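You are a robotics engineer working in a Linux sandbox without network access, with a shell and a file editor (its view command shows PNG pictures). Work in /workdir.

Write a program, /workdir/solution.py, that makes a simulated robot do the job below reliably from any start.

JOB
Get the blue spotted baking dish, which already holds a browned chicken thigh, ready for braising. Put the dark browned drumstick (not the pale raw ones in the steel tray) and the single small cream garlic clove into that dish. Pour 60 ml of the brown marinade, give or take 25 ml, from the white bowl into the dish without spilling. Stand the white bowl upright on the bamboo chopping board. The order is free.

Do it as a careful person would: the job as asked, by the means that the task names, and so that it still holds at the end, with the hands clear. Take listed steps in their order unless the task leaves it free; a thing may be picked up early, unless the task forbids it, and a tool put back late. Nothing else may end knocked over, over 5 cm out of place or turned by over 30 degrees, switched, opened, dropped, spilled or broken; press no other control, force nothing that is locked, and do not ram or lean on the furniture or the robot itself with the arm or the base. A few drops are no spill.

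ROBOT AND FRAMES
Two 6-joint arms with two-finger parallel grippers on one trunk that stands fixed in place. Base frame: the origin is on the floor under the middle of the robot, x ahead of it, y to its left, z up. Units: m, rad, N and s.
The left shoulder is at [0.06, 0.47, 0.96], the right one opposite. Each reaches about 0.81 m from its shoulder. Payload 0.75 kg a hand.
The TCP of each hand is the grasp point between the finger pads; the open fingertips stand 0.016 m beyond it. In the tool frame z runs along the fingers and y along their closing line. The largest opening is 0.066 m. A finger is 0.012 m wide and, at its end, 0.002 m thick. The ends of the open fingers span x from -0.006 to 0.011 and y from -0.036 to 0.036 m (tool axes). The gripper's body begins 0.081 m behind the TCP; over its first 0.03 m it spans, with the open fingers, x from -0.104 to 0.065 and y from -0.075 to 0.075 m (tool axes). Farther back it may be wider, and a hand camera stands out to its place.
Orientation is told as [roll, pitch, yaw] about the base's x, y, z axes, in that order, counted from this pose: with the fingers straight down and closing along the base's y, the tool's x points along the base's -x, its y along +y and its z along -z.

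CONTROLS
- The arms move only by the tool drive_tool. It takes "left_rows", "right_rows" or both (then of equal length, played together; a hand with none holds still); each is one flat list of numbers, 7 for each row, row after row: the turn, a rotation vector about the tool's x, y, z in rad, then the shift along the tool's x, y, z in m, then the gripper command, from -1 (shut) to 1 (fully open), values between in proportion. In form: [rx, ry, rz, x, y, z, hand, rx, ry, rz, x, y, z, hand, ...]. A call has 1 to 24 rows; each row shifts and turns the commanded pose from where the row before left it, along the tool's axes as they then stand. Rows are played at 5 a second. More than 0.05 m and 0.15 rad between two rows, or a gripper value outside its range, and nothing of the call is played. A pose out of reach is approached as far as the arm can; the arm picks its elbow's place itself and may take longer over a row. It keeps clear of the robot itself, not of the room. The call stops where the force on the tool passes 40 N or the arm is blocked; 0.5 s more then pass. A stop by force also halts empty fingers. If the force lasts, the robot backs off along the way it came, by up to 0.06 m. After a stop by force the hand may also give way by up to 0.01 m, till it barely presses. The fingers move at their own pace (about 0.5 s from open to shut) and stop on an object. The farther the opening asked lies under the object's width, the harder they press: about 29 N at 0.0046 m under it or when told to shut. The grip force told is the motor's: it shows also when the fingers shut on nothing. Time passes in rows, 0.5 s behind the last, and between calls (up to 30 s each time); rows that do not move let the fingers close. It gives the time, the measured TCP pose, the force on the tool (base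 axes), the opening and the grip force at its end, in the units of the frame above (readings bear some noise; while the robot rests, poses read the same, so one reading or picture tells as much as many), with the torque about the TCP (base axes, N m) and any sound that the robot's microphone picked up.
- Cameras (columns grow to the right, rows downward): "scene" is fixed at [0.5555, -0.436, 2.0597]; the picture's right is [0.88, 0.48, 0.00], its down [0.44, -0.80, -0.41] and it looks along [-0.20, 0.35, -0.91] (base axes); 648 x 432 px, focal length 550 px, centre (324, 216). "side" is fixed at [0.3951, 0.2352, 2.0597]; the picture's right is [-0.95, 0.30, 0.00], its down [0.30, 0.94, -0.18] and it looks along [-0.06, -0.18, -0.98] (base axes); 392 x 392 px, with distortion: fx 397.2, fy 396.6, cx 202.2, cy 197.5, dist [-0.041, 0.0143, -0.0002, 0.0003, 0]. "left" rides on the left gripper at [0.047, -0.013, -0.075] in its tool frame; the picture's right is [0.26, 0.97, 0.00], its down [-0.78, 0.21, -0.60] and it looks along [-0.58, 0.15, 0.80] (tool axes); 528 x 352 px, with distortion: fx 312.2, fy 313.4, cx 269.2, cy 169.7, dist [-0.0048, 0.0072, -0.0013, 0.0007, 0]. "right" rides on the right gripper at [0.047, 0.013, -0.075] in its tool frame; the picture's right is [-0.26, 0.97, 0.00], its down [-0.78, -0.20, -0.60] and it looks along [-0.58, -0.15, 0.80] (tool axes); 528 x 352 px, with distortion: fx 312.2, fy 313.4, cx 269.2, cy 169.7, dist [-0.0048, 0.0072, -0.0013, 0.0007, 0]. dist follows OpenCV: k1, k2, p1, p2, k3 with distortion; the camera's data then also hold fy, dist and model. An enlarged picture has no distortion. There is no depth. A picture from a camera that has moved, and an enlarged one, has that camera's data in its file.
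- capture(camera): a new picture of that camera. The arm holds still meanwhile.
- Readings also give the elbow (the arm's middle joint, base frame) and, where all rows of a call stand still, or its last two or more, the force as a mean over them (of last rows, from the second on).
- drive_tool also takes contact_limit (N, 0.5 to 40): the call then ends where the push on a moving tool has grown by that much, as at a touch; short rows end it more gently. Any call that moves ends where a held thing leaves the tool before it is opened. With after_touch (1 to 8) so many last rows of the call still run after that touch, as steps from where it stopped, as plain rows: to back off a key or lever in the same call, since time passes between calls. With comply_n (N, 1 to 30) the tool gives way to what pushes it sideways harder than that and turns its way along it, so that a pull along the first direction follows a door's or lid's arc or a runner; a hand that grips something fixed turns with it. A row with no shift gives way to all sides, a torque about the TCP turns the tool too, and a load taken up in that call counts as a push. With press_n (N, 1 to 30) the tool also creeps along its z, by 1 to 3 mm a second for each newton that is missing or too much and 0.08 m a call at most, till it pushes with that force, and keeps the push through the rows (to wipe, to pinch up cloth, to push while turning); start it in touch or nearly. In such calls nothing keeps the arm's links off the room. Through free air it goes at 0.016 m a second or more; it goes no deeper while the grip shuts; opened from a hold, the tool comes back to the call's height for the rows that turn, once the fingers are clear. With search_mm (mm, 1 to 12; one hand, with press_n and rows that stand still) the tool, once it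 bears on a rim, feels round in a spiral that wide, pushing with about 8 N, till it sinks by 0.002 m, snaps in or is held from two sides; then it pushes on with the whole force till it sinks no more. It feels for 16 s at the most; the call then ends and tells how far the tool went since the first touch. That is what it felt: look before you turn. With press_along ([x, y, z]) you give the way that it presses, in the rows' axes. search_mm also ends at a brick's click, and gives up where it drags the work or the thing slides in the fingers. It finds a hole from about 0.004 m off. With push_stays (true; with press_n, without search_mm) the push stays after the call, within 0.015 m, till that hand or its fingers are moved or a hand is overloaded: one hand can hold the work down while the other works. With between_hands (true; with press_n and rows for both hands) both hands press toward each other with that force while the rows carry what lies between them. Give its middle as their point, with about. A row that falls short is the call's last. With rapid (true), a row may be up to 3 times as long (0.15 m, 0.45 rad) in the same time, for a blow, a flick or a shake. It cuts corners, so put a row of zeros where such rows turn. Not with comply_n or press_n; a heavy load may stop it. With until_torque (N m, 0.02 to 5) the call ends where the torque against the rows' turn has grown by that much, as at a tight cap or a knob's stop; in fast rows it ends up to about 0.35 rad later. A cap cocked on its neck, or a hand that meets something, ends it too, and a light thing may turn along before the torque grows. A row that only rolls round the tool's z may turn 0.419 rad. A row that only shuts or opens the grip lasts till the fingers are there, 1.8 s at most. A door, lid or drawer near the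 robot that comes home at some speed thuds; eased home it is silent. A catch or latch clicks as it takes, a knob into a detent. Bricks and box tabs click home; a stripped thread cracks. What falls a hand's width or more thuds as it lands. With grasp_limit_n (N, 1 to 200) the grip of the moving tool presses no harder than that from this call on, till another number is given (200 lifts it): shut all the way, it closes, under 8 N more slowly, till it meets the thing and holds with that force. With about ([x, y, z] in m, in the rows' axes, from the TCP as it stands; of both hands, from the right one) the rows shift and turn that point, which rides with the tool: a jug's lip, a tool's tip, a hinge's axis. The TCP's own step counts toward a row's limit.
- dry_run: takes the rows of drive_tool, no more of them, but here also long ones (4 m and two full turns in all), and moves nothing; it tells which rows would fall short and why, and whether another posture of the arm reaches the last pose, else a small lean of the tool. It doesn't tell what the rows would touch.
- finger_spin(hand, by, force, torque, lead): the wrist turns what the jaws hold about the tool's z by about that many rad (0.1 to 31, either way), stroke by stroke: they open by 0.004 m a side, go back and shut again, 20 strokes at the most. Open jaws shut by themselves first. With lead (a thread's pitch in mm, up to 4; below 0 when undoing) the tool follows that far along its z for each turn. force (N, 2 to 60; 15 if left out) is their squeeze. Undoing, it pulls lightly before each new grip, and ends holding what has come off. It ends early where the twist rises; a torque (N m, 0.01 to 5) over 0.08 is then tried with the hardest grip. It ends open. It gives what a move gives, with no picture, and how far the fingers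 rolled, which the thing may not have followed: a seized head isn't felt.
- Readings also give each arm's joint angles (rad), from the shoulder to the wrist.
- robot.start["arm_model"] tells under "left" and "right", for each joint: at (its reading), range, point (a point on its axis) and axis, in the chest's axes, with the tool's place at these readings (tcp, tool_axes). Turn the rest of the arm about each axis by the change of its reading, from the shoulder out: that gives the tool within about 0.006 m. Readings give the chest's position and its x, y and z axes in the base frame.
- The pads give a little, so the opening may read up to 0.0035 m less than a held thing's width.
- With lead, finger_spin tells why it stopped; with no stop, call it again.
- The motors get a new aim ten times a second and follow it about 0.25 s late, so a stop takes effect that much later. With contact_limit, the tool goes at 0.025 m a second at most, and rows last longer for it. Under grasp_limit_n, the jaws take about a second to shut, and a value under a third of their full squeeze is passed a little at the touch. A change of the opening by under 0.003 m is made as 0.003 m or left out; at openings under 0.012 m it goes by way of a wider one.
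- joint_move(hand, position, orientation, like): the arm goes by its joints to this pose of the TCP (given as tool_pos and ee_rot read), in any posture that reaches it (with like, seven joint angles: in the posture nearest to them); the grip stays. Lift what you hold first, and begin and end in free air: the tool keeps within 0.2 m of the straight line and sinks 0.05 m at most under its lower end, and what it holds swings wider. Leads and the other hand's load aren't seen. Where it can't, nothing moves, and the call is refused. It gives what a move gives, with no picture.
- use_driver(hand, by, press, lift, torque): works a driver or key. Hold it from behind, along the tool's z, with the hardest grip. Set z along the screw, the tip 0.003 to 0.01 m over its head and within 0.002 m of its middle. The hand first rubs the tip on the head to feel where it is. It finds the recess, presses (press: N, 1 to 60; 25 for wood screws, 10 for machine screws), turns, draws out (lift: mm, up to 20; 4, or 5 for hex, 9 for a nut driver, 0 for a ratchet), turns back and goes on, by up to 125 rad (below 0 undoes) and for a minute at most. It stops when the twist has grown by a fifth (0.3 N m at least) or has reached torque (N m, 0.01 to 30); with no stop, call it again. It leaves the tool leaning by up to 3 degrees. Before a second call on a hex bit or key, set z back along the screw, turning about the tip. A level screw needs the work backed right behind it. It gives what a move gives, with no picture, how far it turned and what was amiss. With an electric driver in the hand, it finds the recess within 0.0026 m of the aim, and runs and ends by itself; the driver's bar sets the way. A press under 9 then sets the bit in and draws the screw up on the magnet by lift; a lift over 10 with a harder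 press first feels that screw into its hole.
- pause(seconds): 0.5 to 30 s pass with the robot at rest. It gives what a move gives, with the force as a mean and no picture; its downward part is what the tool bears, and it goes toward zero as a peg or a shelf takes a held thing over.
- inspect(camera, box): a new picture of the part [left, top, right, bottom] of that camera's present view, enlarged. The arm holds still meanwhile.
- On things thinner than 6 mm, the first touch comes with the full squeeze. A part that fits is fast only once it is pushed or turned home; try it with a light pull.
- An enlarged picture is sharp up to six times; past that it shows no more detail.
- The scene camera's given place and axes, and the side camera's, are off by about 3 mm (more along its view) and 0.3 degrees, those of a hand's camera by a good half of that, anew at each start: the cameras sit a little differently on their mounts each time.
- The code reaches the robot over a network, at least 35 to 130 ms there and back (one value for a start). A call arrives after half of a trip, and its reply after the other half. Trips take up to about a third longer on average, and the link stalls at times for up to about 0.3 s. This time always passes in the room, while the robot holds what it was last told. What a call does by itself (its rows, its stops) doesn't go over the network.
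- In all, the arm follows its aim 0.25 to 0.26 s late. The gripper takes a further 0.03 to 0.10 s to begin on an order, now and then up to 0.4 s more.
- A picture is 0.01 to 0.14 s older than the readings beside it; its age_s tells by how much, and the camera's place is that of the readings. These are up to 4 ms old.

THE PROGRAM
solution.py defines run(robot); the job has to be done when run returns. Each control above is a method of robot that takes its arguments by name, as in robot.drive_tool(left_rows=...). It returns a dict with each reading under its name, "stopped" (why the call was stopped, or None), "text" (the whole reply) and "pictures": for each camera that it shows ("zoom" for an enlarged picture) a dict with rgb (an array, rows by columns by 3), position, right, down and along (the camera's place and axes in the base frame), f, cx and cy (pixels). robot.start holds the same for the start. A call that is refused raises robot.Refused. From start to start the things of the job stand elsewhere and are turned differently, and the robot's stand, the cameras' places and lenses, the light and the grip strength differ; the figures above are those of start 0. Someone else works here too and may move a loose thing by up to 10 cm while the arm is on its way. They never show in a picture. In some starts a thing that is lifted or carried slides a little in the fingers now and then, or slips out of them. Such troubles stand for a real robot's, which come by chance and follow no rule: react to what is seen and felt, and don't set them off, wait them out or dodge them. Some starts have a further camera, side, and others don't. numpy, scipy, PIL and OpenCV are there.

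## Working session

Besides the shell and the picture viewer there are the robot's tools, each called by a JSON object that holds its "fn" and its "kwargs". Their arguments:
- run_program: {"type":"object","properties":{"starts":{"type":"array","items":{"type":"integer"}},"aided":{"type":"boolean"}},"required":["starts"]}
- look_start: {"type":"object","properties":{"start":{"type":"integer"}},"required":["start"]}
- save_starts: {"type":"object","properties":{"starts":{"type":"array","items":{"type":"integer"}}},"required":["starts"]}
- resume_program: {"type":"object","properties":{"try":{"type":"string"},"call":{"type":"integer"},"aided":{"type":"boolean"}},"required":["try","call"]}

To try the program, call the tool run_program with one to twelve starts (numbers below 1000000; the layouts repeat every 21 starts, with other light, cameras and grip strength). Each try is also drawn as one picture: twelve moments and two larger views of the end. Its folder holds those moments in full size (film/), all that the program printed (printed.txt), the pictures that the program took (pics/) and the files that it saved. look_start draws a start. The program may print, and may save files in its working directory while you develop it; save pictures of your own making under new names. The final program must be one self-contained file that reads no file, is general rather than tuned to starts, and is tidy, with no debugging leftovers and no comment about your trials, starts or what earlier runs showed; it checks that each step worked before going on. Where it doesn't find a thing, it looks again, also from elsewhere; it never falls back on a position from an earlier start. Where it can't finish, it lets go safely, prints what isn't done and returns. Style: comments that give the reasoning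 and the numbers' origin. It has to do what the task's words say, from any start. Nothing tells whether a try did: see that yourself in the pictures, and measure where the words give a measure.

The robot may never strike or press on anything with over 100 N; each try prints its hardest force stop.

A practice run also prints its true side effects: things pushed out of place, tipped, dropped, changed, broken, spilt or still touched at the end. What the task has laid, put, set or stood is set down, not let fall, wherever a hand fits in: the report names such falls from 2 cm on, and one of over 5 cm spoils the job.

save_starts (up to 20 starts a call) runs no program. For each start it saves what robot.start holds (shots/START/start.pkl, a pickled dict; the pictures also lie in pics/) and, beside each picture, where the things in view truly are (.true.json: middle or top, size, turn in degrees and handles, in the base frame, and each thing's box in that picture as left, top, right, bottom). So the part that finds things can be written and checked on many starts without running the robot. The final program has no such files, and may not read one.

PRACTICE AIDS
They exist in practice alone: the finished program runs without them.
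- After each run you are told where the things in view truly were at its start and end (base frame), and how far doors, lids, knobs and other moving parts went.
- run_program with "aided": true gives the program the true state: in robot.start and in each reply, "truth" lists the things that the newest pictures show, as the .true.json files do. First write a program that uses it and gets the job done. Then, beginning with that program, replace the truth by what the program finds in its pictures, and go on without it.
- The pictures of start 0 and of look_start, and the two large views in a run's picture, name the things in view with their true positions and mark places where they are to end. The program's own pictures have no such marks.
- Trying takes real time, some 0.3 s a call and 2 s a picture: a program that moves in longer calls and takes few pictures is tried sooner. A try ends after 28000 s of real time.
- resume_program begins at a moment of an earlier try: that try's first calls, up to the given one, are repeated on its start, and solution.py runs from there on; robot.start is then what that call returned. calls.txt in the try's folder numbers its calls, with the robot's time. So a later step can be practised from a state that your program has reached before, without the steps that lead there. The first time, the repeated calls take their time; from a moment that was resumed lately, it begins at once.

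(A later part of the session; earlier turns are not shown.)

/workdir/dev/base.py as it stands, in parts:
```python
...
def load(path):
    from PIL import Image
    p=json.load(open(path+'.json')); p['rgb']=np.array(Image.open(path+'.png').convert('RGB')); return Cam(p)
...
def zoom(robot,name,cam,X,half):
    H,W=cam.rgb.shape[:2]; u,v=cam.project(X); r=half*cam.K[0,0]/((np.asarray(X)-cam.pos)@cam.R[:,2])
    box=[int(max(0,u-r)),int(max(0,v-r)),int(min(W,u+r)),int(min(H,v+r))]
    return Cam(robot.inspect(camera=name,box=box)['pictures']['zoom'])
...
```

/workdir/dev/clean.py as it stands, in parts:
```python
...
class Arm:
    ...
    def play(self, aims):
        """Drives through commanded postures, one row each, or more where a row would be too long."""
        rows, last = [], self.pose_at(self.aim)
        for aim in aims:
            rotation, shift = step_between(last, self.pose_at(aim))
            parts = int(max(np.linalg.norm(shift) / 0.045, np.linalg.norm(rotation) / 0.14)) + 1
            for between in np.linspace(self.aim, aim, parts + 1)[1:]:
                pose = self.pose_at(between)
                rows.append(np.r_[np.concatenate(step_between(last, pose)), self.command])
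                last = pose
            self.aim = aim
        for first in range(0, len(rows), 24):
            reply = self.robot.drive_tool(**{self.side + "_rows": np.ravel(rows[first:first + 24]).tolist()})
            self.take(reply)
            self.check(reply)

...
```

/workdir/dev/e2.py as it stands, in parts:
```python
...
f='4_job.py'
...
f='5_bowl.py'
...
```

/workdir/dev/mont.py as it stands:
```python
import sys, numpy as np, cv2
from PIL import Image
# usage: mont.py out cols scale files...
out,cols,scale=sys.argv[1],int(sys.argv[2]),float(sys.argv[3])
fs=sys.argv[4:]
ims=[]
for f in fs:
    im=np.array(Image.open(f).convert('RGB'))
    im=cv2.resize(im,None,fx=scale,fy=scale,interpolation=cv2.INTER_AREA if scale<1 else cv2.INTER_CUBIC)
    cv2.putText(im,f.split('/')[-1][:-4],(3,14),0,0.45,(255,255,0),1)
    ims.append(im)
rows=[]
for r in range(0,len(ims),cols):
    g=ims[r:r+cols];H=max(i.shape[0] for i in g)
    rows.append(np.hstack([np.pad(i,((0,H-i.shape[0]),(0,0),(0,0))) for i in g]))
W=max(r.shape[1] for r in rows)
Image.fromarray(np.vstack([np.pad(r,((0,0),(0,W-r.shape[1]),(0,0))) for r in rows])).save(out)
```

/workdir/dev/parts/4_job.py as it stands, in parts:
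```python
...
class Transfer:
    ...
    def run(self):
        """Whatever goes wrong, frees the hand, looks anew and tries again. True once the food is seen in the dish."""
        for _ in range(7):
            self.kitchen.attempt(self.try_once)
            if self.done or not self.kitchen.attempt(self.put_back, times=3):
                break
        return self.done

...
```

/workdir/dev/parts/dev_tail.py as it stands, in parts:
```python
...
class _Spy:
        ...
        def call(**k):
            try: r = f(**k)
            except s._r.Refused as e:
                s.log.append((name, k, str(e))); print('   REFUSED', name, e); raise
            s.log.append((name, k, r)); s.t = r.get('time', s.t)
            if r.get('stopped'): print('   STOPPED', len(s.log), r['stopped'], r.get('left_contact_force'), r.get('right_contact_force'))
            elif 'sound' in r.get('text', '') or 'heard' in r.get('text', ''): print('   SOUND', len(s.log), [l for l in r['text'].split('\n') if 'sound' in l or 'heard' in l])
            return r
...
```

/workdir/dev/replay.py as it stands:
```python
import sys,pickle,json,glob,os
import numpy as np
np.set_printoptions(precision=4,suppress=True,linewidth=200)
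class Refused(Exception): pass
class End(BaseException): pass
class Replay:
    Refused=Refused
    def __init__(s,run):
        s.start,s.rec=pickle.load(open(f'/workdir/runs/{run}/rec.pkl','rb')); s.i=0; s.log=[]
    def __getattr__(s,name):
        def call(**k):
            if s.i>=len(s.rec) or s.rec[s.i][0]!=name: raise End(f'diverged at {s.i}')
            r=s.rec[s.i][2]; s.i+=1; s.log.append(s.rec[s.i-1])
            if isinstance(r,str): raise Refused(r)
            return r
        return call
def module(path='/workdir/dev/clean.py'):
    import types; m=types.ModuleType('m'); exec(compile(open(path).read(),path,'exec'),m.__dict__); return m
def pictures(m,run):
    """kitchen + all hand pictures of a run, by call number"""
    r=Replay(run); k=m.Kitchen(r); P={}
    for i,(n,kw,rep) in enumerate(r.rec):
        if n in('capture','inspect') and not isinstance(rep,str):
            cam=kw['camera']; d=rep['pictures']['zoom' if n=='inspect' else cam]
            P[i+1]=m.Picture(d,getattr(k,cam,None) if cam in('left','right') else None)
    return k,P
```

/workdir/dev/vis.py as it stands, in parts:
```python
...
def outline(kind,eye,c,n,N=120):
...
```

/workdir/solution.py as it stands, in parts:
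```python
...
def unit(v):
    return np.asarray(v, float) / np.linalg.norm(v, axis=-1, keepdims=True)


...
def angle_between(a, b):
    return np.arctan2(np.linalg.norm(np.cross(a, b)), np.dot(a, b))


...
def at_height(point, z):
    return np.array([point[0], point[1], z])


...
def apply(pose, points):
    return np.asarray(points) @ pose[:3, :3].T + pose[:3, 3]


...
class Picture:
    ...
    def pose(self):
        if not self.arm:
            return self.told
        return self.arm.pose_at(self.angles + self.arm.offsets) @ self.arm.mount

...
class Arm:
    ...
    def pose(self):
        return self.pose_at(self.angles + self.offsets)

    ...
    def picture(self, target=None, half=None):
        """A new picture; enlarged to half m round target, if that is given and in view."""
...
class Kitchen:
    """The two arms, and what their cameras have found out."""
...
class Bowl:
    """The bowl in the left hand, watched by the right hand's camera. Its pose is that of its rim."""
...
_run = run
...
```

{"fn": "run_program", "kwargs": {"starts": [100,101,102,103,104,106]}}

```text
start 100: the program ran to its end; ended at 185 s after 165 calls; force stops 0; side effects: none; picture: runs/017_start100/film.png
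truly, at the start (base frame, m): browned chicken drumstick middle [0.58, -0.241, 0.94], turned -90.0 degrees; spotted baking dish middle [0.45, -0.05, 0.939], turned -105.0 degrees; garlic clove middle [0.42, -0.25, 0.924], turned -90.0 degrees; marinade bowl middle [0.445, 0.303, 0.934], turned -14.0 degrees; chopping board top [0.51, -0.08, 0.918], turned -90.0 degrees; browned chicken thigh middle [0.434, -0.01, 0.946], turned -90.0 degrees; bamboo chopping board middle [0.515, -0.081, 0.914], turned -92.0 degrees; oven temperature dial middle [0.293, 0.502, 0.806], turned to 0.0 degrees (shut 0.0, open 260.0); rice cup middle [0.4, -0.51, 0.926], turned -90.0 degrees; hob four zone key middle [0.629, 0.54, 0.906], slid to -0.0 (shut 0.0, open 0.002); hob three zone key middle [0.629, 0.58, 0.906], slid to -0.0 (shut 0.0, open 0.002); hob two zone key middle [0.629, 0.62, 0.906], slid to -0.0 (shut 0.0, open 0.002)
truly, at the end (base frame, m): browned chicken drumstick middle [0.464, -0.093, 0.947], turned -87.0 degrees; spotted baking dish middle [0.45, -0.05, 0.939], turned -105.0 degrees; garlic clove middle [0.395, -0.087, 0.931], turned -91.0 degrees; marinade bowl middle [0.614, 0.077, 0.952], turned 27.0 degrees; chopping board top [0.51, -0.08, 0.918], turned -90.0 degrees; rice cup middle [0.4, -0.51, 0.926], turned -90.0 degrees; oven temperature dial middle [0.293, 0.502, 0.806], turned to 0.0 degrees (shut 0.0, open 260.0); kitchen scale middle [0.47, -0.69, 0.909], turned -90.0 degrees; kitchen scale tare button middle [0.384, -0.745, 0.919], slid to -0.0 (shut 0.0, open 0.002); hob four zone key middle [0.629, 0.54, 0.906], slid to -0.0 (shut 0.0, open 0.002); hob three zone key middle [0.629, 0.58, 0.906], slid to -0.0 (shut 0.0, open 0.002);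 hob two zone key middle [0.629, 0.62, 0.906], slid to -0.0 (shut 0.0, open 0.002)
truly, parts that move: oven temperature dial turns from 0 (shut) to 260 (open) degrees: 0 at the start, 0 to 0 on the way, 0 at the end; hob four zone key slides from 0 (shut) to 2 (open) mm: -0 at the start, -0 to -0 on the way, -0 at the end; hob three zone key slides from 0 (shut) to 2 (open) mm: -0 at the start, -0 to -0 on the way, -0 at the end; hob two zone key slides from 0 (shut) to 2 (open) mm: -0 at the start, -0 to -0 on the way, -0 at the end; top drawer slides from 0 (shut) to 475 (open) mm: 0 at the start, 0 to 0 on the way, 0 at the end; crockery cupboard door turns from 0 (shut) to 94 (open) degrees: 0 at the start, 0 to 0 on the way, 0 at the end; hob one zone key slides from 0 (shut) to 2 (open) mm: -0 at the start, -0 to -0 on the way, -0 at the end; hob plus key slides from 0 (shut) to 2 (open) mm: -0 at the start, -0 to -0 on the way, -0 at the end

start 101: the program ran to its end; ended at 188 s after 164 calls; force stops 0; side effects: none; picture: runs/017_start101/film.png
truly, at the start (base frame, m): browned chicken drumstick middle [0.58, -0.241, 0.94], turned -90.0 degrees; spotted baking dish middle [0.45, -0.05, 0.939], turned -105.0 degrees; garlic clove middle [0.42, -0.25, 0.924], turned -90.0 degrees; marinade bowl middle [0.402, 0.325, 0.934], turned -8.0 degrees; chopping board top [0.51, -0.08, 0.918], turned -90.0 degrees; browned chicken thigh middle [0.434, -0.011, 0.946], turned -90.0 degrees; bamboo chopping board middle [0.515, -0.082, 0.914], turned -92.0 degrees; rice cup middle [0.4, -0.51, 0.926], turned -90.0 degrees
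truly, at the end (base frame, m): browned chicken drumstick middle [0.449, -0.099, 0.947], turned -96.0 degrees; spotted baking dish middle [0.45, -0.05, 0.939], turned -105.0 degrees; garlic clove middle [0.388, -0.086, 0.931], turned -87.0 degrees; marinade bowl middle [0.627, 0.063, 0.952], turned 36.0 degrees; chopping board top [0.51, -0.08, 0.918], turned -90.0 degrees; rice cup middle [0.4, -0.51, 0.926], turned -90.0 degrees; oven temperature dial middle [0.293, 0.502, 0.806], turned to 0.0 degrees (shut 0.0, open 260.0); kitchen scale middle [0.47, -0.69, 0.909], turned -90.0 degrees; kitchen scale tare button middle [0.384, -0.745, 0.919], slid to -0.0 (shut 0.0, open 0.002); hob three zone key middle [0.629, 0.58, 0.906], slid to -0.0 (shut 0.0, open 0.002); hob two zone key middle [0.629, 0.62, 0.906], slid to -0.0 (shut 0.0, open 0.002)
truly, parts that move: oven temperature dial turns from 0 (shut) to 260 (open) degrees: 0 at the start, 0 to 0 on the way, 0 at the end; hob three zone key slides from 0 (shut) to 2 (open) mm: -0 at the start, -0 to -0 on the way, -0 at the end; hob two zone key slides from 0 (shut) to 2 (open) mm: -0 at the start, -0 to -0 on the way, -0 at the end; top drawer slides from 0 (shut) to 475 (open) mm: 0 at the start, 0 to 0 on the way, 0 at the end; crockery cupboard door turns from 0 (shut) to 94 (open) degrees: 0 at the start, 0 to 0 on the way, 0 at the end; second drawer slides from 0 (shut) to 475 (open) mm: 0 at the start, 0 to 0 on the way, 0 at the end; hob one zone key slides from 0 (shut) to 2 (open) mm: -0 at the start, -0 to -0 on the way, -0 at the end; hob plus key slides from 0 (shut) to 2 (open) mm: -0 at the start, -0 to -0 on the way, -0 at the end

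start 102: the program ran to its end; ended at 193 s after 172 calls; force stops 0; side effects: none; picture: runs/017_start102/film.png
truly, at the start (base frame, m): browned chicken drumstick middle [0.53, -0.241, 0.94], turned -90.0 degrees; spotted baking dish middle [0.4, -0.05, 0.939], turned -105.0 degrees; garlic clove middle [0.37, -0.25, 0.924], turned -90.0 degrees; marinade bowl middle [0.393, 0.362, 0.934], turned 66.0 degrees; chopping board top [0.46, -0.08, 0.918], turned -90.0 degrees; browned chicken thigh middle [0.384, -0.011, 0.946], turned -90.0 degrees; bamboo chopping board middle [0.465, -0.082, 0.914], turned -92.0 degrees; rice cup middle [0.35, -0.51, 0.926], turned -90.0 degrees; marinated chicken thigh middle [0.609, 0.269, 0.919]
truly, at the end (base frame, m): browned chicken drumstick middle [0.418, -0.087, 0.947], turned -82.0 degrees; spotted baking dish middle [0.4, -0.05, 0.939], turned -105.0 degrees; garlic clove middle [0.343, -0.093, 0.931], turned -91.0 degrees; marinade bowl middle [0.556, 0.083, 0.952], turned 75.0 degrees; chopping board top [0.46, -0.08, 0.918], turned -90.0 degrees; rice cup middle [0.35, -0.51, 0.926], turned -90.0 degrees; kitchen scale middle [0.42, -0.69, 0.909], turned -90.0 degrees; kitchen scale tare button middle [0.334, -0.745, 0.919], slid to -0.0 (shut 0.0, open 0.002); oven temperature dial middle [0.243, 0.502, 0.806], turned to 0.0 degrees (shut 0.0, open 260.0); hob four zone key middle [0.579, 0.54, 0.906], slid to -0.0 (shut 0.0, open 0.002); hob three zone key middle [0.579, 0.58, 0.906], slid to -0.0 (shut 0.0, open 0.002); hob two zone key middle [0.579, 0.62, 0.906], slid to -0.0 (shut 0.0, open 0.002); lime middle [0.637, -0.583, 0.93], turned -92.0 degrees; hob one zone key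 middle [0.579, 0.66, 0.906], slid to -0.0 (shut 0.0, open 0.002); lime middle [0.659, -0.545, 0.929], turned -92.0 degrees; marinated chicken thigh middle [0.609, 0.269, 0.919]
truly, parts that move: oven temperature dial turns from 0 (shut) to 260 (open) degrees: 0 at the start, 0 to 0 on the way, 0 at the end; hob four zone key slides from 0 (shut) to 2 (open) mm: -0 at the start, -0 to -0 on the way, -0 at the end; hob three zone key slides from 0 (shut) to 2 (open) mm: -0 at the start, -0 to -0 on the way, -0 at the end; hob two zone key slides from 0 (shut) to 2 (open) mm: -0 at the start, -0 to -0 on the way, -0 at the end; hob one zone key slides from 0 (shut) to 2 (open) mm: -0 at the start, -0 to -0 on the way, -0 at the end; top drawer slides from 0 (shut) to 475 (open) mm: 0 at the start, 0 to 0 on the way, 0 at the end; crockery cupboard door turns from 0 (shut) to 94 (open) degrees: 0 at the start, 0 to 0 on the way, 0 at the end; hob plus key slides from 0 (shut) to 2 (open) mm: -0 at the start, -0 to -0 on the way, -0 at the end

start 103: the program ran to its end; ended at 185 s after 172 calls; force stops 0; side effects: none; picture: runs/017_start103/film.png
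truly, at the start (base frame, m): browned chicken drumstick middle [0.53, -0.241, 0.94], turned -90.0 degrees; spotted baking dish middle [0.4, -0.05, 0.939], turned -105.0 degrees; garlic clove middle [0.37, -0.25, 0.924], turned -90.0 degrees; marinade bowl middle [0.427, 0.307, 0.934], turned -4.0 degrees; chopping board top [0.46, -0.08, 0.918], turned -90.0 degrees; browned chicken thigh middle [0.384, -0.011, 0.946], turned -90.0 degrees; bamboo chopping board middle [0.465, -0.082, 0.914], turned -92.0 degrees; oven temperature dial middle [0.243, 0.502, 0.806], turned to 0.0 degrees (shut 0.0, open 260.0); hob four zone key middle [0.579, 0.54, 0.906], slid to -0.0 (shut 0.0, open 0.002); rice cup middle [0.35, -0.51, 0.926], turned -90.0 degrees; hob three zone key middle [0.579, 0.58, 0.906], slid to -0.0 (shut 0.0, open 0.002); hob two zone key middle [0.579, 0.62, 0.906], slid to -0.0 (shut 0.0, open 0.002); hob one zone key middle [0.579, 0.66, 0.906], slid to -0.0 (shut 0.0, open 0.002)
truly, at the end (base frame, m): browned chicken drumstick middle [0.416, -0.088, 0.947], turned -89.0 degrees; spotted baking dish middle [0.4, -0.05, 0.939], turned -105.0 degrees; garlic clove middle [0.34, -0.087, 0.931], turned -90.0 degrees; marinade bowl middle [0.568, 0.072, 0.952], turned 48.0 degrees; chopping board top [0.46, -0.08, 0.918], turned -90.0 degrees; rice cup middle [0.35, -0.51, 0.926], turned -90.0 degrees; kitchen scale middle [0.42, -0.69, 0.909], turned -90.0 degrees; oven temperature dial middle [0.243, 0.502, 0.806], turned to 0.0 degrees (shut 0.0, open 260.0); kitchen scale tare button middle [0.334, -0.745, 0.919], slid to -0.0 (shut 0.0, open 0.002); hob four zone key middle [0.579, 0.54, 0.906], slid to -0.0 (shut 0.0, open 0.002); hob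 three zone key middle [0.579, 0.58, 0.906], slid to -0.0 (shut 0.0, open 0.002); hob two zone key middle [0.579, 0.62, 0.906], slid to -0.0 (shut 0.0, open 0.002); hob one zone key middle [0.579, 0.66, 0.906], slid to -0.0 (shut 0.0, open 0.002); lime middle [0.637, -0.583, 0.93], turned -92.0 degrees; lime middle [0.659, -0.545, 0.929], turned -92.0 degrees; marinated chicken thigh middle [0.609, 0.269, 0.919]
truly, parts that move: oven temperature dial turns from 0 (shut) to 260 (open) degrees: 0 at the start, 0 to 0 on the way, 0 at the end; hob four zone key slides from 0 (shut) to 2 (open) mm: -0 at the start, -0 to -0 on the way, -0 at the end; hob three zone key slides from 0 (shut) to 2 (open) mm: -0 at the start, -0 to -0 on the way, -0 at the end; hob two zone key slides from 0 (shut) to 2 (open) mm: -0 at the start, -0 to -0 on the way, -0 at the end; hob one zone key slides from 0 (shut) to 2 (open) mm: -0 at the start, -0 to -0 on the way, -0 at the end; top drawer slides from 0 (shut) to 475 (open) mm: 0 at the start, 0 to 0 on the way, 0 at the end; crockery cupboard door turns from 0 (shut) to 94 (open) degrees: 0 at the start, 0 to 0 on the way, 0 at the end; hob plus key slides from 0 (shut) to 2 (open) mm: -0 at the start, -0 to -0 on the way, -0 at the end

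start 104: the program ran to its end; ended at 196 s after 180 calls; force stops 0; side effects: none; picture: runs/017_start104/film.png
truly, at the start (base frame, m): browned chicken drumstick middle [0.53, -0.191, 0.94], turned -90.0 degrees; spotted baking dish middle [0.4, 0.0, 0.939], turned -105.0 degrees; garlic clove middle [0.37, -0.2, 0.924], turned -90.0 degrees; marinade bowl middle [0.354, 0.308, 0.934], turned -167.0 degrees; chopping board top [0.46, -0.03, 0.918], turned -90.0 degrees; browned chicken thigh middle [0.384, 0.039, 0.946], turned -90.0 degrees; bamboo chopping board middle [0.465, -0.032, 0.914], turned -92.0 degrees; rice cup middle [0.35, -0.46, 0.926], turned -90.0 degrees
truly, at the end (base frame, m): browned chicken drumstick middle [0.411, -0.044, 0.947], turned -89.0 degrees; spotted baking dish middle [0.4, 0.0, 0.939], turned -105.0 degrees; garlic clove middle [0.341, -0.038, 0.931], turned -86.0 degrees; marinade bowl middle [0.56, 0.127, 0.952], turned -166.0 degrees; chopping board top [0.46, -0.03, 0.918], turned -90.0 degrees; rice cup middle [0.35, -0.46, 0.926], turned -90.0 degrees; kitchen scale middle [0.42, -0.64, 0.909], turned -90.0 degrees; kitchen scale tare button middle [0.334, -0.695, 0.919], slid to -0.0 (shut 0.0, open 0.002); oven temperature dial middle [0.243, 0.552, 0.806], turned to 0.0 degrees (shut 0.0, open 260.0); hob four zone key middle [0.579, 0.59, 0.906], slid to -0.0 (shut 0.0, open 0.002); lime middle [0.637, -0.533, 0.93], turned -92.0 degrees; mug middle [0.37, -0.83, 0.947], turned -60.0 degrees; marinated chicken thigh middle [0.609, 0.319, 0.919]; lime middle [0.659, -0.495, 0.929], turned -92.0 degrees; red onion middle [0.654, -0.58, 0.934], turned -92.0 degrees
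truly, parts that move: oven temperature dial turns from 0 (shut) to 260 (open) degrees: 0 at the start, 0 to 0 on the way, 0 at the end; hob four zone key slides from 0 (shut) to 2 (open) mm: -0 at the start, -0 to -0 on the way, -0 at the end; hob three zone key slides from 0 (shut) to 2 (open) mm: -0 at the start, -0 to -0 on the way, -0 at the end; hob two zone key slides from 0 (shut) to 2 (open) mm: -0 at the start, -0 to -0 on the way, -0 at the end; hob one zone key slides from 0 (shut) to 2 (open) mm: -0 at the start, -0 to -0 on the way, -0 at the end; top drawer slides from 0 (shut) to 475 (open) mm: 0 at the start, 0 to 0 on the way, 0 at the end; crockery cupboard door turns from 0 (shut) to 94 (open) degrees: 0 at the start, 0 to 0 on the way, 0 at the end; second drawer slides from 0 (shut) to 475 (open) mm: 0 at the start, 0 to 0 on the way, 0 at the end

start 106: the program ran to its end; ended at 189 s after 167 calls; force stops 0; side effects: none; picture: runs/017_start106/film.png
truly, at the start (base frame, m): browned chicken drumstick middle [0.58, -0.191, 0.94], turned -90.0 degrees; spotted baking dish middle [0.45, 0.0, 0.939], turned -105.0 degrees; garlic clove middle [0.42, -0.2, 0.924], turned -90.0 degrees; marinade bowl middle [0.446, 0.365, 0.934], turned 77.0 degrees; chopping board top [0.51, -0.03, 0.918], turned -90.0 degrees; kitchen scale tare button middle [0.384, -0.695, 0.919], slid to -0.0 (shut 0.0, open 0.002); browned chicken thigh middle [0.434, 0.039, 0.946], turned -90.0 degrees; mug middle [0.42, -0.83, 0.947], turned -60.0 degrees; kitchen scale middle [0.47, -0.64, 0.909], turned -90.0 degrees; rice cup middle [0.4, -0.46, 0.926], turned -90.0 degrees; bamboo chopping board middle [0.515, -0.032, 0.914],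 turned -92.0 degrees; mug middle [0.43, -0.96, 0.947], turned -150.0 degrees
truly, at the end (base frame, m): browned chicken drumstick middle [0.414, -0.036, 0.947], turned -145.0 degrees; spotted baking dish middle [0.451, 0.0, 0.939], turned -105.0 degrees; garlic clove middle [0.376, 0.014, 0.931], turned -90.0 degrees; marinade bowl middle [0.604, 0.136, 0.952], turned 119.0 degrees; chopping board top [0.51, -0.03, 0.918], turned -90.0 degrees; rice cup middle [0.4, -0.46, 0.926], turned -90.0 degrees; kitchen scale tare button middle [0.384, -0.695, 0.919], slid to -0.0 (shut 0.0, open 0.002); kitchen scale middle [0.47, -0.64, 0.909], turned -90.0 degrees; oven temperature dial middle [0.293, 0.552, 0.806], turned to 0.0 degrees (shut 0.0, open 260.0); mug middle [0.42, -0.83, 0.947], turned -60.0 degrees; hob four zone key middle [0.629, 0.59, 0.906], slid to -0.0 (shut 0.0, open 0.002)
truly, parts that move: kitchen scale tare button slides from 0 (shut) to 2 (open) mm: -0 at the start, -0 to -0 on the way, -0 at the end; oven temperature dial turns from 0 (shut) to 260 (open) degrees: 0 at the start, 0 to 0 on the way, 0 at the end; hob four zone key slides from 0 (shut) to 2 (open) mm: -0 at the start, -0 to -0 on the way, -0 at the end; hob three zone key slides from 0 (shut) to 2 (open) mm: -0 at the start, -0 to -0 on the way, -0 at the end; top drawer slides from 0 (shut) to 475 (open) mm: 0 at the start, 0 to 0 on the way, 0 at the end; crockery cupboard door turns from 0 (shut) to 94 (open) degrees: 0 at the start, 0 to 0 on the way, 0 at the end; second drawer slides from 0 (shut) to 475 (open) mm: 0 at the start, 0 to 0 on the way, 0 at the end; hob two zone key slides from 0 (shut) to 2 (open) mm: -0 at the start, -0 to -0 on the way, -0 at the end
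```

```bash
cd /workdir/dev; cat > rep.py <<'E'
import sys,glob,re,subprocess
# short report of a batch: unusual lines, volumes, and a montage of each try's last pictures
pics=[]
for d in sorted(glob.glob(f'/workdir/runs/{sys.argv[1]}_start*'),key=lambda d:int(d.split('start')[-1])):
    L=open(d+'/log.txt').read().split('\n'); print('==',d.split('/')[-1])
    out=[]
    for l in L:
        if not l or re.match(r'   #|tilt|board|garlic clove \[|drumstick \[|stand \[|pour plan|poured 0.0',l): continue
        v=[float(x) for x in re.findall(r'-?\d+\.\d*(?:e-?\d+)?',l)]
        if l.startswith('at ') and max(map(abs,v))<.005: continue
        if l.startswith('close [') and max(map(abs,v))<.009: continue
        if l.startswith('dish moved') and max(map(abs,v[:3]))<.004: continue
        if l.startswith('put ') and max(map(abs,v[3:6]))<.006: l='put w%.4f'%v[-1]
        if l.startswith('poured'): l='poured %.0f of %.0f'%tuple(v)
        if l.startswith('calls'): l=l.split(' cpu')[0]+' cpu %.0f'%v[-1]
        out.append(l.strip()[:200])
    B=[l for l in L if re.match(r'   #\d+ bowl',l)]
    if B:
        import numpy as np
        T=np.array([[float(x) for x in re.findall(r'\[([^\]]*)\]',l)[3].split()] for l in B]); q=[float(l.split(']')[2].split()[0]) for l in B]
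        out.append('droop %.0f..%.0f, %.0f..%.0f qmin %.2f'%(T[:,0].min(),T[:,0].max(),T[:,1].min(),T[:,1].max(),min(q)))
    t=[l.split()[2] for l in L if l.startswith('tilt')]
    if t: out.append('last in-pour %.0f'%float(t[-1]))
    print('   '+' | '.join(out))
    z=sorted(glob.glob(d+'/pics/*zoom.png')); pics.append(z[-2:])
n=len(pics); fs=[p for pp in pics for p in pp]
subprocess.run(['python3','/workdir/dev/mont.py','/workdir/dev/v.png','6' if n>2 else '4','0.48']+fs)
E
python3 rep.py 017
```

```text
== 017_start100
   width 0.0451 | dish moved [ 0.0083 -0.0067  0.    ] width 0.0451 | put w0.0451 | width 0.0113 | put w0.0111 | poured 53 of 114 | Done, with 53 ml of marinade. | calls 165 time 184.8 cpu 8 | droop -5..15, -28..2 qmin 0.77 | last in-pour 55
== 017_start101
   close [ 0.0172  0.0132 -0.    ] | width 0.044 | put w0.0384 | width 0.0116 | put w0.0116 | REFUSED joint_move it found no way there; nothing moved | poured 62 of 153 | Done, with 62 ml of marinade. | calls 164 time 188.1 cpu 7 | droop -8..2, -6..2 qmin 0.76 | last in-pour 57
== 017_start102
   close [0.0115 0.0124 0.    ] | width 0.0406 | dish moved [ 0.0109 -0.0097  0.    ] width 0.0406 | put w0.0406 | width 0.0122 | put w0.0118 | poured 54 of 121 | Done, with 54 ml of marinade. | calls 172 time 192.8 cpu 8 | droop -6..2, -7..3 qmin 0.73 | last in-pour 51
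== 017_start103
   close [0.0069 0.0098 0.    ] | width 0.0415 | put w0.0413 | width 0.0122 | put w0.0122 | REFUSED joint_move it found no way there; nothing moved | poured 67 of 160 | Done, with 67 ml of marinade. | calls 172 time 185.1 cpu 8 | droop -2..4, -10..2 qmin 0.75 | last in-pour 54
== 017_start104
   close [0.0096 0.0069 0.    ] | width 0.0444 | dish moved [ 0.0074 -0.0055  0.    ] width 0.044 | put w0.0440 | width 0.012 | put w0.0120 | the bowl is no longer where it was | REFUSED joint_move it found no way there; nothing moved | poured 58 of 124 | Done, with 58 ml of marinade. | calls 180 time 196.4 cpu 11 | droop -2..2, -5..1 qmin 0.77 | last in-pour 55
== 017_start106
   close [ 0.0095  0.0123 -0.    ] | width 0.0446 | dish moved [ 0.0135 -0.0113  0.    ] width 0.0415 | put w0.0385 | width 0.0118 | put w0.0118 | poured 64 of 150 | Done, with 64 ml of marinade. | calls 167 time 188.8 cpu 8 | droop -4..1, -6..1 qmin 0.75 | last in-pour 58
```

View /workdir/dev/v.png

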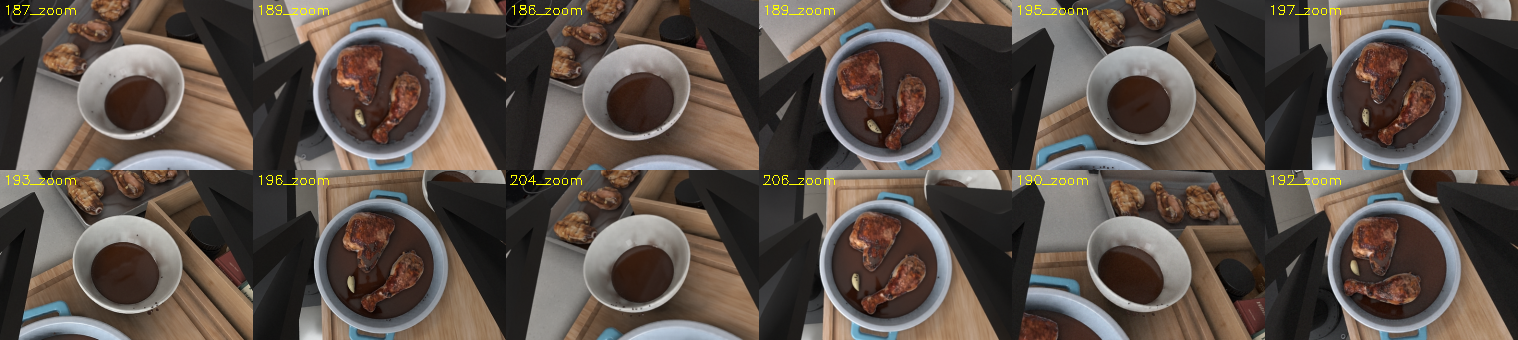

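```bash
cd /workdir/runs; grep -E '^   #[0-9]+ bowl|^tilt|^poured|^stand' 017_start100/log.txt | cut -c1-130 | head -40; echo; grep -B4 -A5 'no longer' 017_start104/log.txt | cut -c1-170; python3 - <<'E'
import pickle
for s in (100,101,102,103,104,106):
    st,rec=pickle.load(open(f'/workdir/runs/017_start{s}/rec.pkl','rb'))
    print(s,max(r.get('left_finger_force',0) for n,k,r in rec if isinstance(r,dict)),max(r.get('right_finger_force',0) for n,k,r in rec if isinstance(r,dict)),[(i+1,k['hand']) for i,(n,k,r) in enumerate(rec) if isinstance(r,str)], 'maxF',max(sum(x*x for x in r[h+'_contact_force'])**.5 for n,k,r in rec if isinstance(r,dict) and 'left_contact_force' in r for h in('left','right')))
E
```

```text
   #87 bowl [0.4502 0.3023 0.9712] [3.3 1.4] 0.77 in hand [5. 2. 3.] [2.6 2. ] w 0.0111 V 106
   #89 bowl [0.447  0.3008 0.9744] [-6.1 -4.8] 0.91 in hand [ 3. -1. -6.] [-1.9 -4.3] w 0.0105 V 118
   #91 bowl [0.4478 0.304  0.9884] [-0.3 -1.2] 0.86 in hand [ 4. -1. -6.] [-2.  -4.8] w 0.0105 V 116
   #93 bowl [0.4548 0.2952 1.0282] [-10.4 -18. ] 0.87 in hand [ 16.  -3. -42.] [ -4.5 -24.8] w 0.0186 V 95
   #95 bowl [0.4501 0.3055 1.0687] [-1.6 -2.5] 0.88 in hand [ 17.  -2. -42.] [ -4.6 -26.8] w 0.0186 V 116
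   #99 bowl [ 0.4479 -0.0427  1.0587] [ 2.5 -0.4] 0.88 in hand [ 13.   0. -47.] [ -3.3 -27.5] w 0.0186 V 115
   #101 bowl [ 0.4534 -0.0428  1.0672] [ 1.1 -0.1] 0.9 in hand [ 12.  -0. -47.] [ -3.2 -27.7] w 0.0186 V 114
   #104 bowl [ 0.4539 -0.0434  1.0698] [0.8 0.2] 0.9 in hand [ 12.  -0. -48.] [ -3.1 -27.7] w 0.0186 V 114
   #105 bowl [ 0.4539 -0.0434  1.0699] [0.7 0.3] 0.9 in hand [ 12.  -0. -47.] [ -3.2 -27.6] w 0.0186 V 113
poured 0.0 of 113.61033118630523
   #107 bowl [ 0.4509 -0.0439  1.0651] [-15.3 -15.8] 0.92 in hand [ 10.  -1. -49.] [ -3.9 -27.1] w 0.0186 V 102
   #110 bowl [ 0.4303 -0.0459  1.0879] [-13.1   1.7] 0.84 in hand [ -1.  -4. -21.] [ 9.3 -6.1] w 0.0119 V 105
   #112 bowl [ 0.4557 -0.0435  1.0668] [-18.9 -15.6] 0.89 in hand [  1.  -6. -23.] [13.5  1. ] w 0.003 V 102
tilt 33.2 2.8428785744918628
   #114 bowl [ 0.4521 -0.0434  1.069 ] [-22.3 -22.6] 0.84 in hand [  1.  -7. -23.] [13.5  1.6] w 0.003 V 103
tilt 34.7 1.760692186556767
   #116 bowl [ 0.4532 -0.0434  1.069 ] [-23. -24.] 0.86 in hand [  1.  -6. -22.] [13.5  2. ] w 0.003 V 103
tilt 36.1 1.7001699617365915
   #118 bowl [ 0.4532 -0.0434  1.0691] [-23.1 -25. ] 0.85 in hand [  1.  -7. -22.] [14.2  2.2] w 0.003 V 99
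tilt 37.5 6.046578870288371
   #120 bowl [ 0.4529 -0.0439  1.0708] [-24.9 -25.4] 0.82 in hand [  1.  -7. -22.] [13.9  2.5] w 0.003 V 93
tilt 39.0 12.601882714360173
   #122 bowl [ 0.4528 -0.0439  1.0702] [-25.  -25.6] 0.84 in hand [  1.  -7. -22.] [13.8  2.3] w 0.003 V 86
tilt 39.0 19.268921672299783
   #124 bowl [ 0.4526 -0.0439  1.0698] [-25.  -25.6] 0.86 in hand [  1.  -7. -22.] [13.8  2.4] w 0.003 V 82
tilt 39.0 23.053262260447696
   #126 bowl [ 0.4533 -0.0435  1.0708] [-25.  -26.9] 0.82 in hand [  0.  -7. -22.] [14.6  2. ] w 0.003 V 79
tilt 40.4 26.19544387361927
   #128 bowl [ 0.4539 -0.0427  1.0686] [-26.2 -28.1] 0.86 in hand [  1.  -7. -23.] [14.7  1.6] w 0.003 V 69
tilt 41.8 36.008286082662096
   #130 bowl [ 0.4535 -0.0428  1.0677] [-26.9 -28. ] 0.84 in hand [  0.  -7. -22.] [14.   1.9] w 0.003 V 61
tilt 41.8 43.9344248079915
   #132 bowl [ 0.4533 -0.0427  1.0674] [-26.5 -28. ] 0.83 in hand [  1.  -7. -22.] [14.5  1.8] w 0.003 V 57
tilt 41.8 48.10290119161325
   #134 bowl [ 0.4535 -0.0422  1.0698] [-27.7 -28.4] 0.86 in hand [  1.  -7. -22.] [13.8  2.1] w 0.003 V 53
tilt 43.3 52.139512424629515
   #136 bowl [ 0.4528 -0.0424  1.0698] [-27.8 -29. ] 0.86 in hand [  1.  -7. -22.] [14.1  2.1] w 0.003 V 50
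tilt 44.7 55.33713125362761
   #140 bowl [ 0.4568 -0.0411  1.064 ] [ 1.  -2.4] 0.84 in hand [  3.  -6. -23.] [14.5  0.3] w 0.003 V 60
   #141 bowl [ 0.4568 -0.041   1.0638] [ 0.8 -2.5] 0.8 in hand [  3.  -6. -23.] [14.3  0.2] w 0.003 V 61

put [ 0.3377 -0.034   0.942 ] [-0.0003  0.0008  0.    ] 0.012
   #72 sight right dish q0.99 raw [0.3959 0.0047 0.9598] [-0.1 -0.1] fit [0.3961 0.0045 0.9596] [-0.1 -0.1] off [-1.2 -0.2  0.1  3.5  0.6  4. ]
   #76 sight left bowl q0.56 raw [0.3956 0.0312 1.0075] [-2.5 14.7] fit [0.3946 0.03   1.0074] [-2.3 14.8] off [-0.1  0.1  0.2  3.3  1.2 -0.1]
   #87 sight right bowl q0.76 raw [0.3512 0.3108 0.9743] [0.5 0.1] fit [0.361  0.3076 0.9707] [0.5 0.4] off [-1.6 -0.1  0.2  3.1  0.3  4.4]
the bowl is no longer where it was
   #90 sight left bowl q0.95 raw [0.3539 0.3118 0.9647] [0.1 2.9] fit [0.3503 0.3119 0.9663] [0.3 2.8] off [-0.8 -0.1  0.2  3.4  0.6 -1.6]
   REFUSED joint_move it found no way there; nothing moved
   #95 sight right bowl q0.93 raw [0.3514 0.311  0.9679] [0.7 0.2] fit [0.3507 0.3116 0.9682] [0.6 0.2] off [-1.  -0.2  0.1  3.2  0.6  4.1]
   #97 sight right bowl q0.93 raw [0.3509 0.3114 0.9683] [0.5 0.3] fit [0.3511 0.3116 0.9684] [0.4 0.3] off [-1.  -0.1  0.   3.2  0.6  4.1]
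   #100 bowl [0.3543 0.3116 0.969 ] [2.1 0.5] 0.82 in hand [3. 2. 2.] [1.7 1.3] w 0.0112 V 127
100 26.1 25.3 [] maxF 26.601127795640547
101 33.6 33.3 [(81, 'right')] maxF 27.876513411831112
102 33.6 33.3 [] maxF 26.049760075670562
103 27.5 27.2 [(77, 'right')] maxF 26.09310253687744
104 29.7 29.2 [(93, 'right')] maxF 26.40643860879388
106 28.5 28.2 [] maxF 25.608982799010196
```

```bash
cd /workdir/dev; cat > pic.py <<'E'
import sys,pickle,numpy as np,cv2
from PIL import Image
# pic.py cols height run:call[,call..] ...
cols,H=int(sys.argv[1]),int(sys.argv[2]); ims=[]
for a in sys.argv[3:]:
    run,calls=a.split(':'); st,rec=pickle.load(open(f'/workdir/runs/{run}/rec.pkl','rb'))
    for c in calls.split(','):
        if c=='close':
            c=[i+1 for i,(n,k,r) in enumerate(rec) if n=='capture' and k['camera']=='right' and rec[i-1][0]=='drive_tool'][0]
        c=int(c)
        while rec[c-1][0] not in('capture','inspect'): c+=1
        n,k,r=rec[c-1]; im=np.array(r['pictures']['zoom' if n=='inspect' else k['camera']]['rgb'],np.uint8)
        im=cv2.resize(im,(H*3//2,H),interpolation=cv2.INTER_AREA); cv2.putText(im,f'{run[4:]} #{c}',(3,14),0,.45,(255,255,0),1); ims.append(im)
while len(ims)%cols: ims.append(ims[0]*0)
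Image.fromarray(np.vstack([np.hstack(ims[i:i+cols]) for i in range(0,len(ims),cols)])).save('v.png')
E
python3 pic.py 4 240 017_start100:91,95,110,112 017_start101:close 017_start102:close 017_start106:close 017_start104:76
```

```text
(no output)
```

View /workdir/dev/v.png

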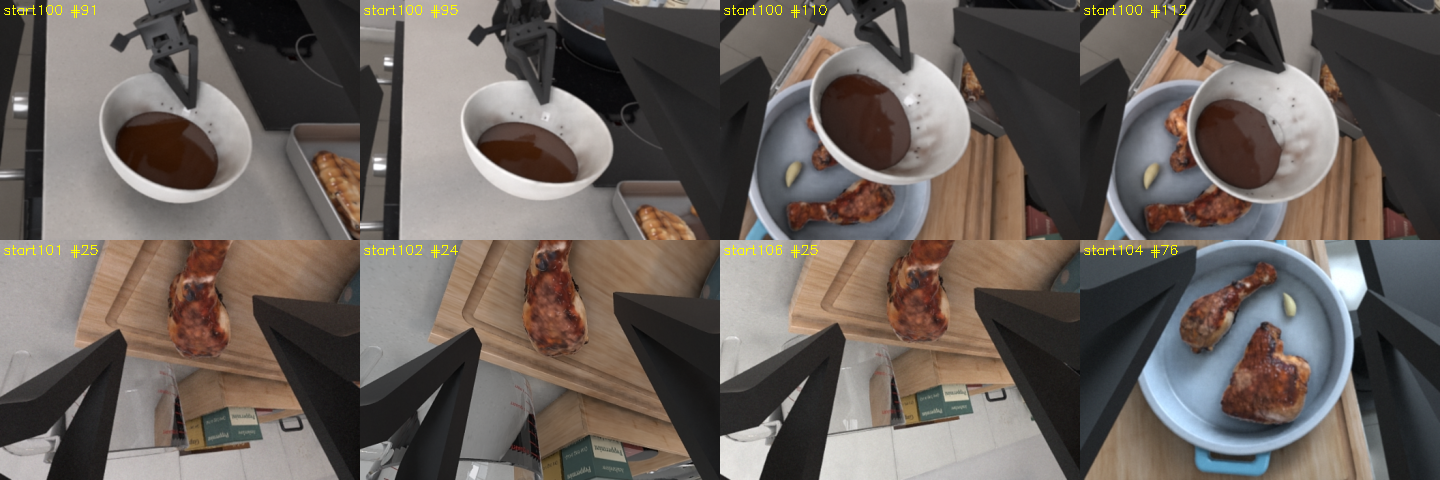

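```bash
cd /workdir/dev; cat > t20.py <<'E'
from replay import *
out=sys.stdout
for run in sorted(glob.glob('/workdir/runs/017*')):
    run=run.split('/')[-1]; m=module(f'/workdir/runs/{run}/solution.py'); r=Replay(run); f=m.Kitchen.loose_piece; P=[]
    def lp(self,picture,food,near,half):
        p=f(self,picture,food,near,half)
        if half==.1:
            a=P[-1]; far=-m.unit(m.at_height(self.right.pose[:3,0],0)); ac=np.cross(m.UP,far)
            print(run,food.name,'far %.4f across %.4f elev %.0f axis %.0f'%((p.outline@far).max()-(a.outline@far).max(),(p.grasp-a.grasp)@ac,np.degrees(np.arcsin(m.unit(picture.eye-a.grasp)[2])),np.degrees(np.arcsin(np.cross(a.axis,p.axis)[2]))),file=out)
        P.append(p); return p
    m.Kitchen.loose_piece=lp
    look=m.Bowl.look; D=[]
    def lk(self):
        s=look(self); D.append((-m.apply(np.linalg.inv(self.in_hand),[0,0,.016])[2]*1e3,np.degrees(m.angle_between((self.GRIP@self.in_hand)[:3,2],m.UP)),self.arm.width*1e3)); return s
    m.Bowl.look=lk
    sys.stdout=open('/dev/null','w')
    try: m._run(r)
    except End as e: print(e,file=out)
    D=np.array(D); print('   depth',D[:8,0].round(0),D[8:,0].min().round(0),D[8:,0].max().round(0),'angle',D[:6,1].round(0),D[:,1].max().round(0),'w',D[:,2].min(),D[:,2].max(),file=out)
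E
python3 t20.py
```

```text
017_start100 drumstick far -0.0005 across -0.0000 elev 38 axis 7
017_start100 garlic clove far 0.0008 across -0.0007 elev 64 axis -1
   depth [30. 29. 30. 20. 21. 17. 17. 17.] 1.0 17.0 angle [ 3.  5.  5. 26. 28. 29.] 29.0 w 3.0 18.599999999999998
017_start101 drumstick far 0.0244 across -0.0025 elev 34 axis 9
017_start101 garlic clove far 0.0056 across -0.0010 elev 64 axis 1
   depth [29. 28. 29. 30. 31. 31. 31. 29.] 28.0 32.0 angle [4. 6. 6. 7. 8. 8.] 10.0 w 9.6 11.2
017_start102 drumstick far 0.0058 across 0.0002 elev 51 axis 2
017_start102 garlic clove far 0.0008 across -0.0016 elev 64 axis -2
   depth [29. 27. 28. 29. 29. 29. 28. 28.] 28.0 30.0 angle [4. 7. 7. 7. 8. 8.] 8.0 w 11.5 11.799999999999999
017_start103 drumstick far 0.0062 across 0.0019 elev 46 axis 4
017_start103 garlic clove far -0.0005 across 0.0015 elev 63 axis -3
   depth [28. 28. 29. 29. 31. 31. 31. 31.] 27.0 31.0 angle [ 4.  8. 10. 10. 10. 10.] 10.0 w 12.1 12.7
017_start104 drumstick far 0.0007 across -0.0023 elev 42 axis 5
017_start104 garlic clove far 0.0034 across -0.0011 elev 60 axis -2
   depth [31. 32. 31. 32. 33. 33. 33. 33.] 33.0 34.0 angle [2. 4. 4. 4. 4. 4.] 5.0 w 10.4 11.2
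017_start106 drumstick far 0.0192 across 0.0016 elev 29 axis 8
017_start106 garlic clove far 0.0012 across 0.0026 elev 40 axis -1
   depth [30. 30. 30. 31. 32. 33. 32. 32.] 32.0 35.0 angle [2. 5. 5. 5. 5. 5.] 6.0 w 10.6 10.6
```

```bash
cd /workdir/runs; cat 01[0-7]*/log.txt | grep ' sight ' | python3 -c "
import sys,re,collections,numpy as np
D=collections.defaultdict(list)
for l in sys.stdin:
    w=l.split(); g=re.findall(r'\[([^\]]*)\]',l); c=[float(x) for x in g[0].split()]; t=np.hypot(*[float(x) for x in g[1].split()])
    D[w[2],w[3]].append((float(w[4][1:]),c[2],t))
np.set_printoptions(precision=3,suppress=True,linewidth=200)
for k,v in D.items():
    v=np.array(v); print(k,len(v),'q',np.sort(v[:,0])[:14],'z',np.sort(v[:,1])[[0,1,-2,-1]],'tilt',np.sort(v[:,2])[-4:])
"; grep -h ' sight ' 017_start106/log.txt | cut -c1-150
```

```text
('right', 'dish') 132 q [0.45 0.53 0.55 0.56 0.56 0.56 0.59 0.67 0.7  0.77 0.8  0.82 0.82 0.82] z [0.95  0.954 0.968 0.968] tilt [4.305 4.494 4.604 6.217]
('left', 'dish') 48 q [0.53 0.69 0.71 0.72 0.74 0.76 0.76 0.76 0.78 0.79 0.8  0.81 0.87 0.87] z [0.934 0.935 0.977 0.984] tilt [3.384 4.418 4.528 4.653]
('left', 'bowl') 41 q [0.56 0.71 0.76 0.76 0.77 0.77 0.77 0.78 0.78 0.79 0.81 0.81 0.81 0.81] z [0.963 0.963 0.977 1.008] tilt [ 4.134  4.177  4.206 14.911]
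('right', 'bowl') 54 q [0.76 0.78 0.78 0.86 0.87 0.88 0.88 0.89 0.89 0.89 0.89 0.89 0.9  0.9 ] z [0.96  0.962 0.988 0.989] tilt [1.304 1.315 1.4   1.616]
   #4 sight right dish q0.99 raw [ 0.459  -0.0073  0.9503] [-2.2  3.7] fit [0.4481 0.0125 0.959 ] [-0.   0.1] off [ 0.  -0.1 -0.1  2.9 -1.5  1.4]
   #7 sight right dish q0.97 raw [0.4487 0.0123 0.9615] [-0.8 -0.2] fit [0.4437 0.0146 0.9592] [-0.3  0. ] off [ 0.  -0.1 -0.1  4.  -1.   0.4]
   #10 sight right dish q0.94 raw [0.4471 0.0144 0.9592] [-0.5  0. ] fit [0.443  0.0139 0.9589] [-0.2  0.1] off [ 0.  -0.2 -0.   4.5 -0.7 -0.2]
   #17 sight right dish q0.97 raw [0.4411 0.0156 0.9593] [0.1 0.6] fit [0.4412 0.0166 0.9593] [0.  0.4] off [ 0.  -0.2  0.1  4.7 -0.9 -0.3]
   #19 sight left dish q0.97 raw [ 0.4358 -0.0012  0.9605] [2.1 0. ] fit [0.4509 0.0073 0.9599] [ 0.3 -0.7] off [ 0.3 -0.2  0.1  1.8 -0.5  1. ]
   #33 sight left dish q0.97 raw [0.4514 0.0082 0.9596] [ 0.3 -0.8] fit [0.4546 0.0053 0.9596] [ 0.2 -0.5] off [ 0.4  0.   0.2  1.7 -1.1  1.2]
   #35 sight left dish q0.92 raw [0.4547 0.0054 0.9597] [ 0.2 -0.5] fit [0.4563 0.004  0.9595] [ 0.1 -0.4] off [ 0.4  0.1  0.3  1.6 -1.4  1.3]
   #43 sight right dish q0.97 raw [0.4551 0.0046 0.9595] [0.1 0.4] fit [0.4561 0.0044 0.9594] [0.1 0.3] off [-1.8 -0.3  0.2  4.5 -1.  -0.2]
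   #45 sight right dish q0.97 raw [0.4562 0.0044 0.9594] [-0.   0.3] fit [0.4565 0.0045 0.9593] [-0.   0.2] off [-1.8 -0.2  0.2  4.6 -1.  -0.2]
   #47 sight left dish q0.88 raw [0.4575 0.0039 0.9598] [-0.   0.3] fit [0.4572 0.0042 0.9596] [-0.   0.2] off [ 0.3  0.1  0.3  1.7 -1.5  1.2]
   #64 sight left dish q0.71 raw [0.4574 0.0053 0.9595] [0.  0.3] fit [0.4571 0.0056 0.9594] [0.  0.2] off [ 0.3  0.1  0.3  1.8 -1.4  1.1]
   #72 sight right dish q0.98 raw [0.4572 0.0049 0.9591] [0.  0.1] fit [0.4572 0.0051 0.9591] [0.  0.1] off [-1.7 -0.2  0.2  4.6 -1.  -0.2]
   #76 sight left bowl q0.99 raw [0.4523 0.3695 0.967 ] [-1.5 -1. ] fit [0.4503 0.3707 0.9679] [-1.4 -0.6] off [ 0.8  0.1  0.3  1.5 -0.6  1.9]
   #78 sight left bowl q0.85 raw [0.4356 0.3704 0.9678] [3.1 0.6] fit [0.4523 0.3679 0.9674] [ 0.6 -0.2] off [-0.4  0.1  0.2  1.9 -2.7 -0.9]
   #80 sight left bowl q0.94 raw [0.4553 0.3674 0.9669] [-0.3 -0.6] fit [0.455  0.3674 0.967 ] [-0.3 -0.5] off [-0.4  0.1  0.1  1.8 -2.6 -1.1]
   #84 sight right bowl q0.94 raw [0.4588 0.3658 0.9639] [0.4 0.5] fit [0.4558 0.3679 0.9666] [0.2 0.4] off [-1.9 -0.1 -0.1  4.7 -0.7 -0.4]
   #86 sight right bowl q0.94 raw [0.4562 0.3674 0.9662] [0.1 0.5] fit [0.4563 0.3677 0.967 ] [0.  0.4] off [-2.  -0.1 -0.2  4.8 -0.6 -0.5]
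   #97 sight right dish q0.82 raw [0.4557 0.002  0.9598] [0.2 0.2] fit [0.4557 0.0028 0.9602] [0.2 0.1] off [-2.  -0.1 -0.1  4.9 -0.7 -0.6]
   #102 sight right dish q0.56 raw [0.4559 0.0043 0.9614] [0.2 0.3] fit [0.456  0.0043 0.9612] [0.2 0.3] off [-2.  -0.1 -0.1  4.9 -0.7 -0.6]
   #163 sight right bowl q0.88 raw [0.6135 0.1367 0.9876] [ 0.5 -0.2] fit [0.6135 0.1368 0.9874] [ 0.5 -0.2] off [-1.9 -0.1 -0.1  4.8 -0.7 -0.7]
   #165 sight right dish q0.98 raw [0.458  0.0036 0.9591] [-0.3 -0. ] fit [0.4582 0.0038 0.959 ] [-0.3 -0. ] off [-1.9 -0.  -0.2  4.8 -0.7 -0.6]
```

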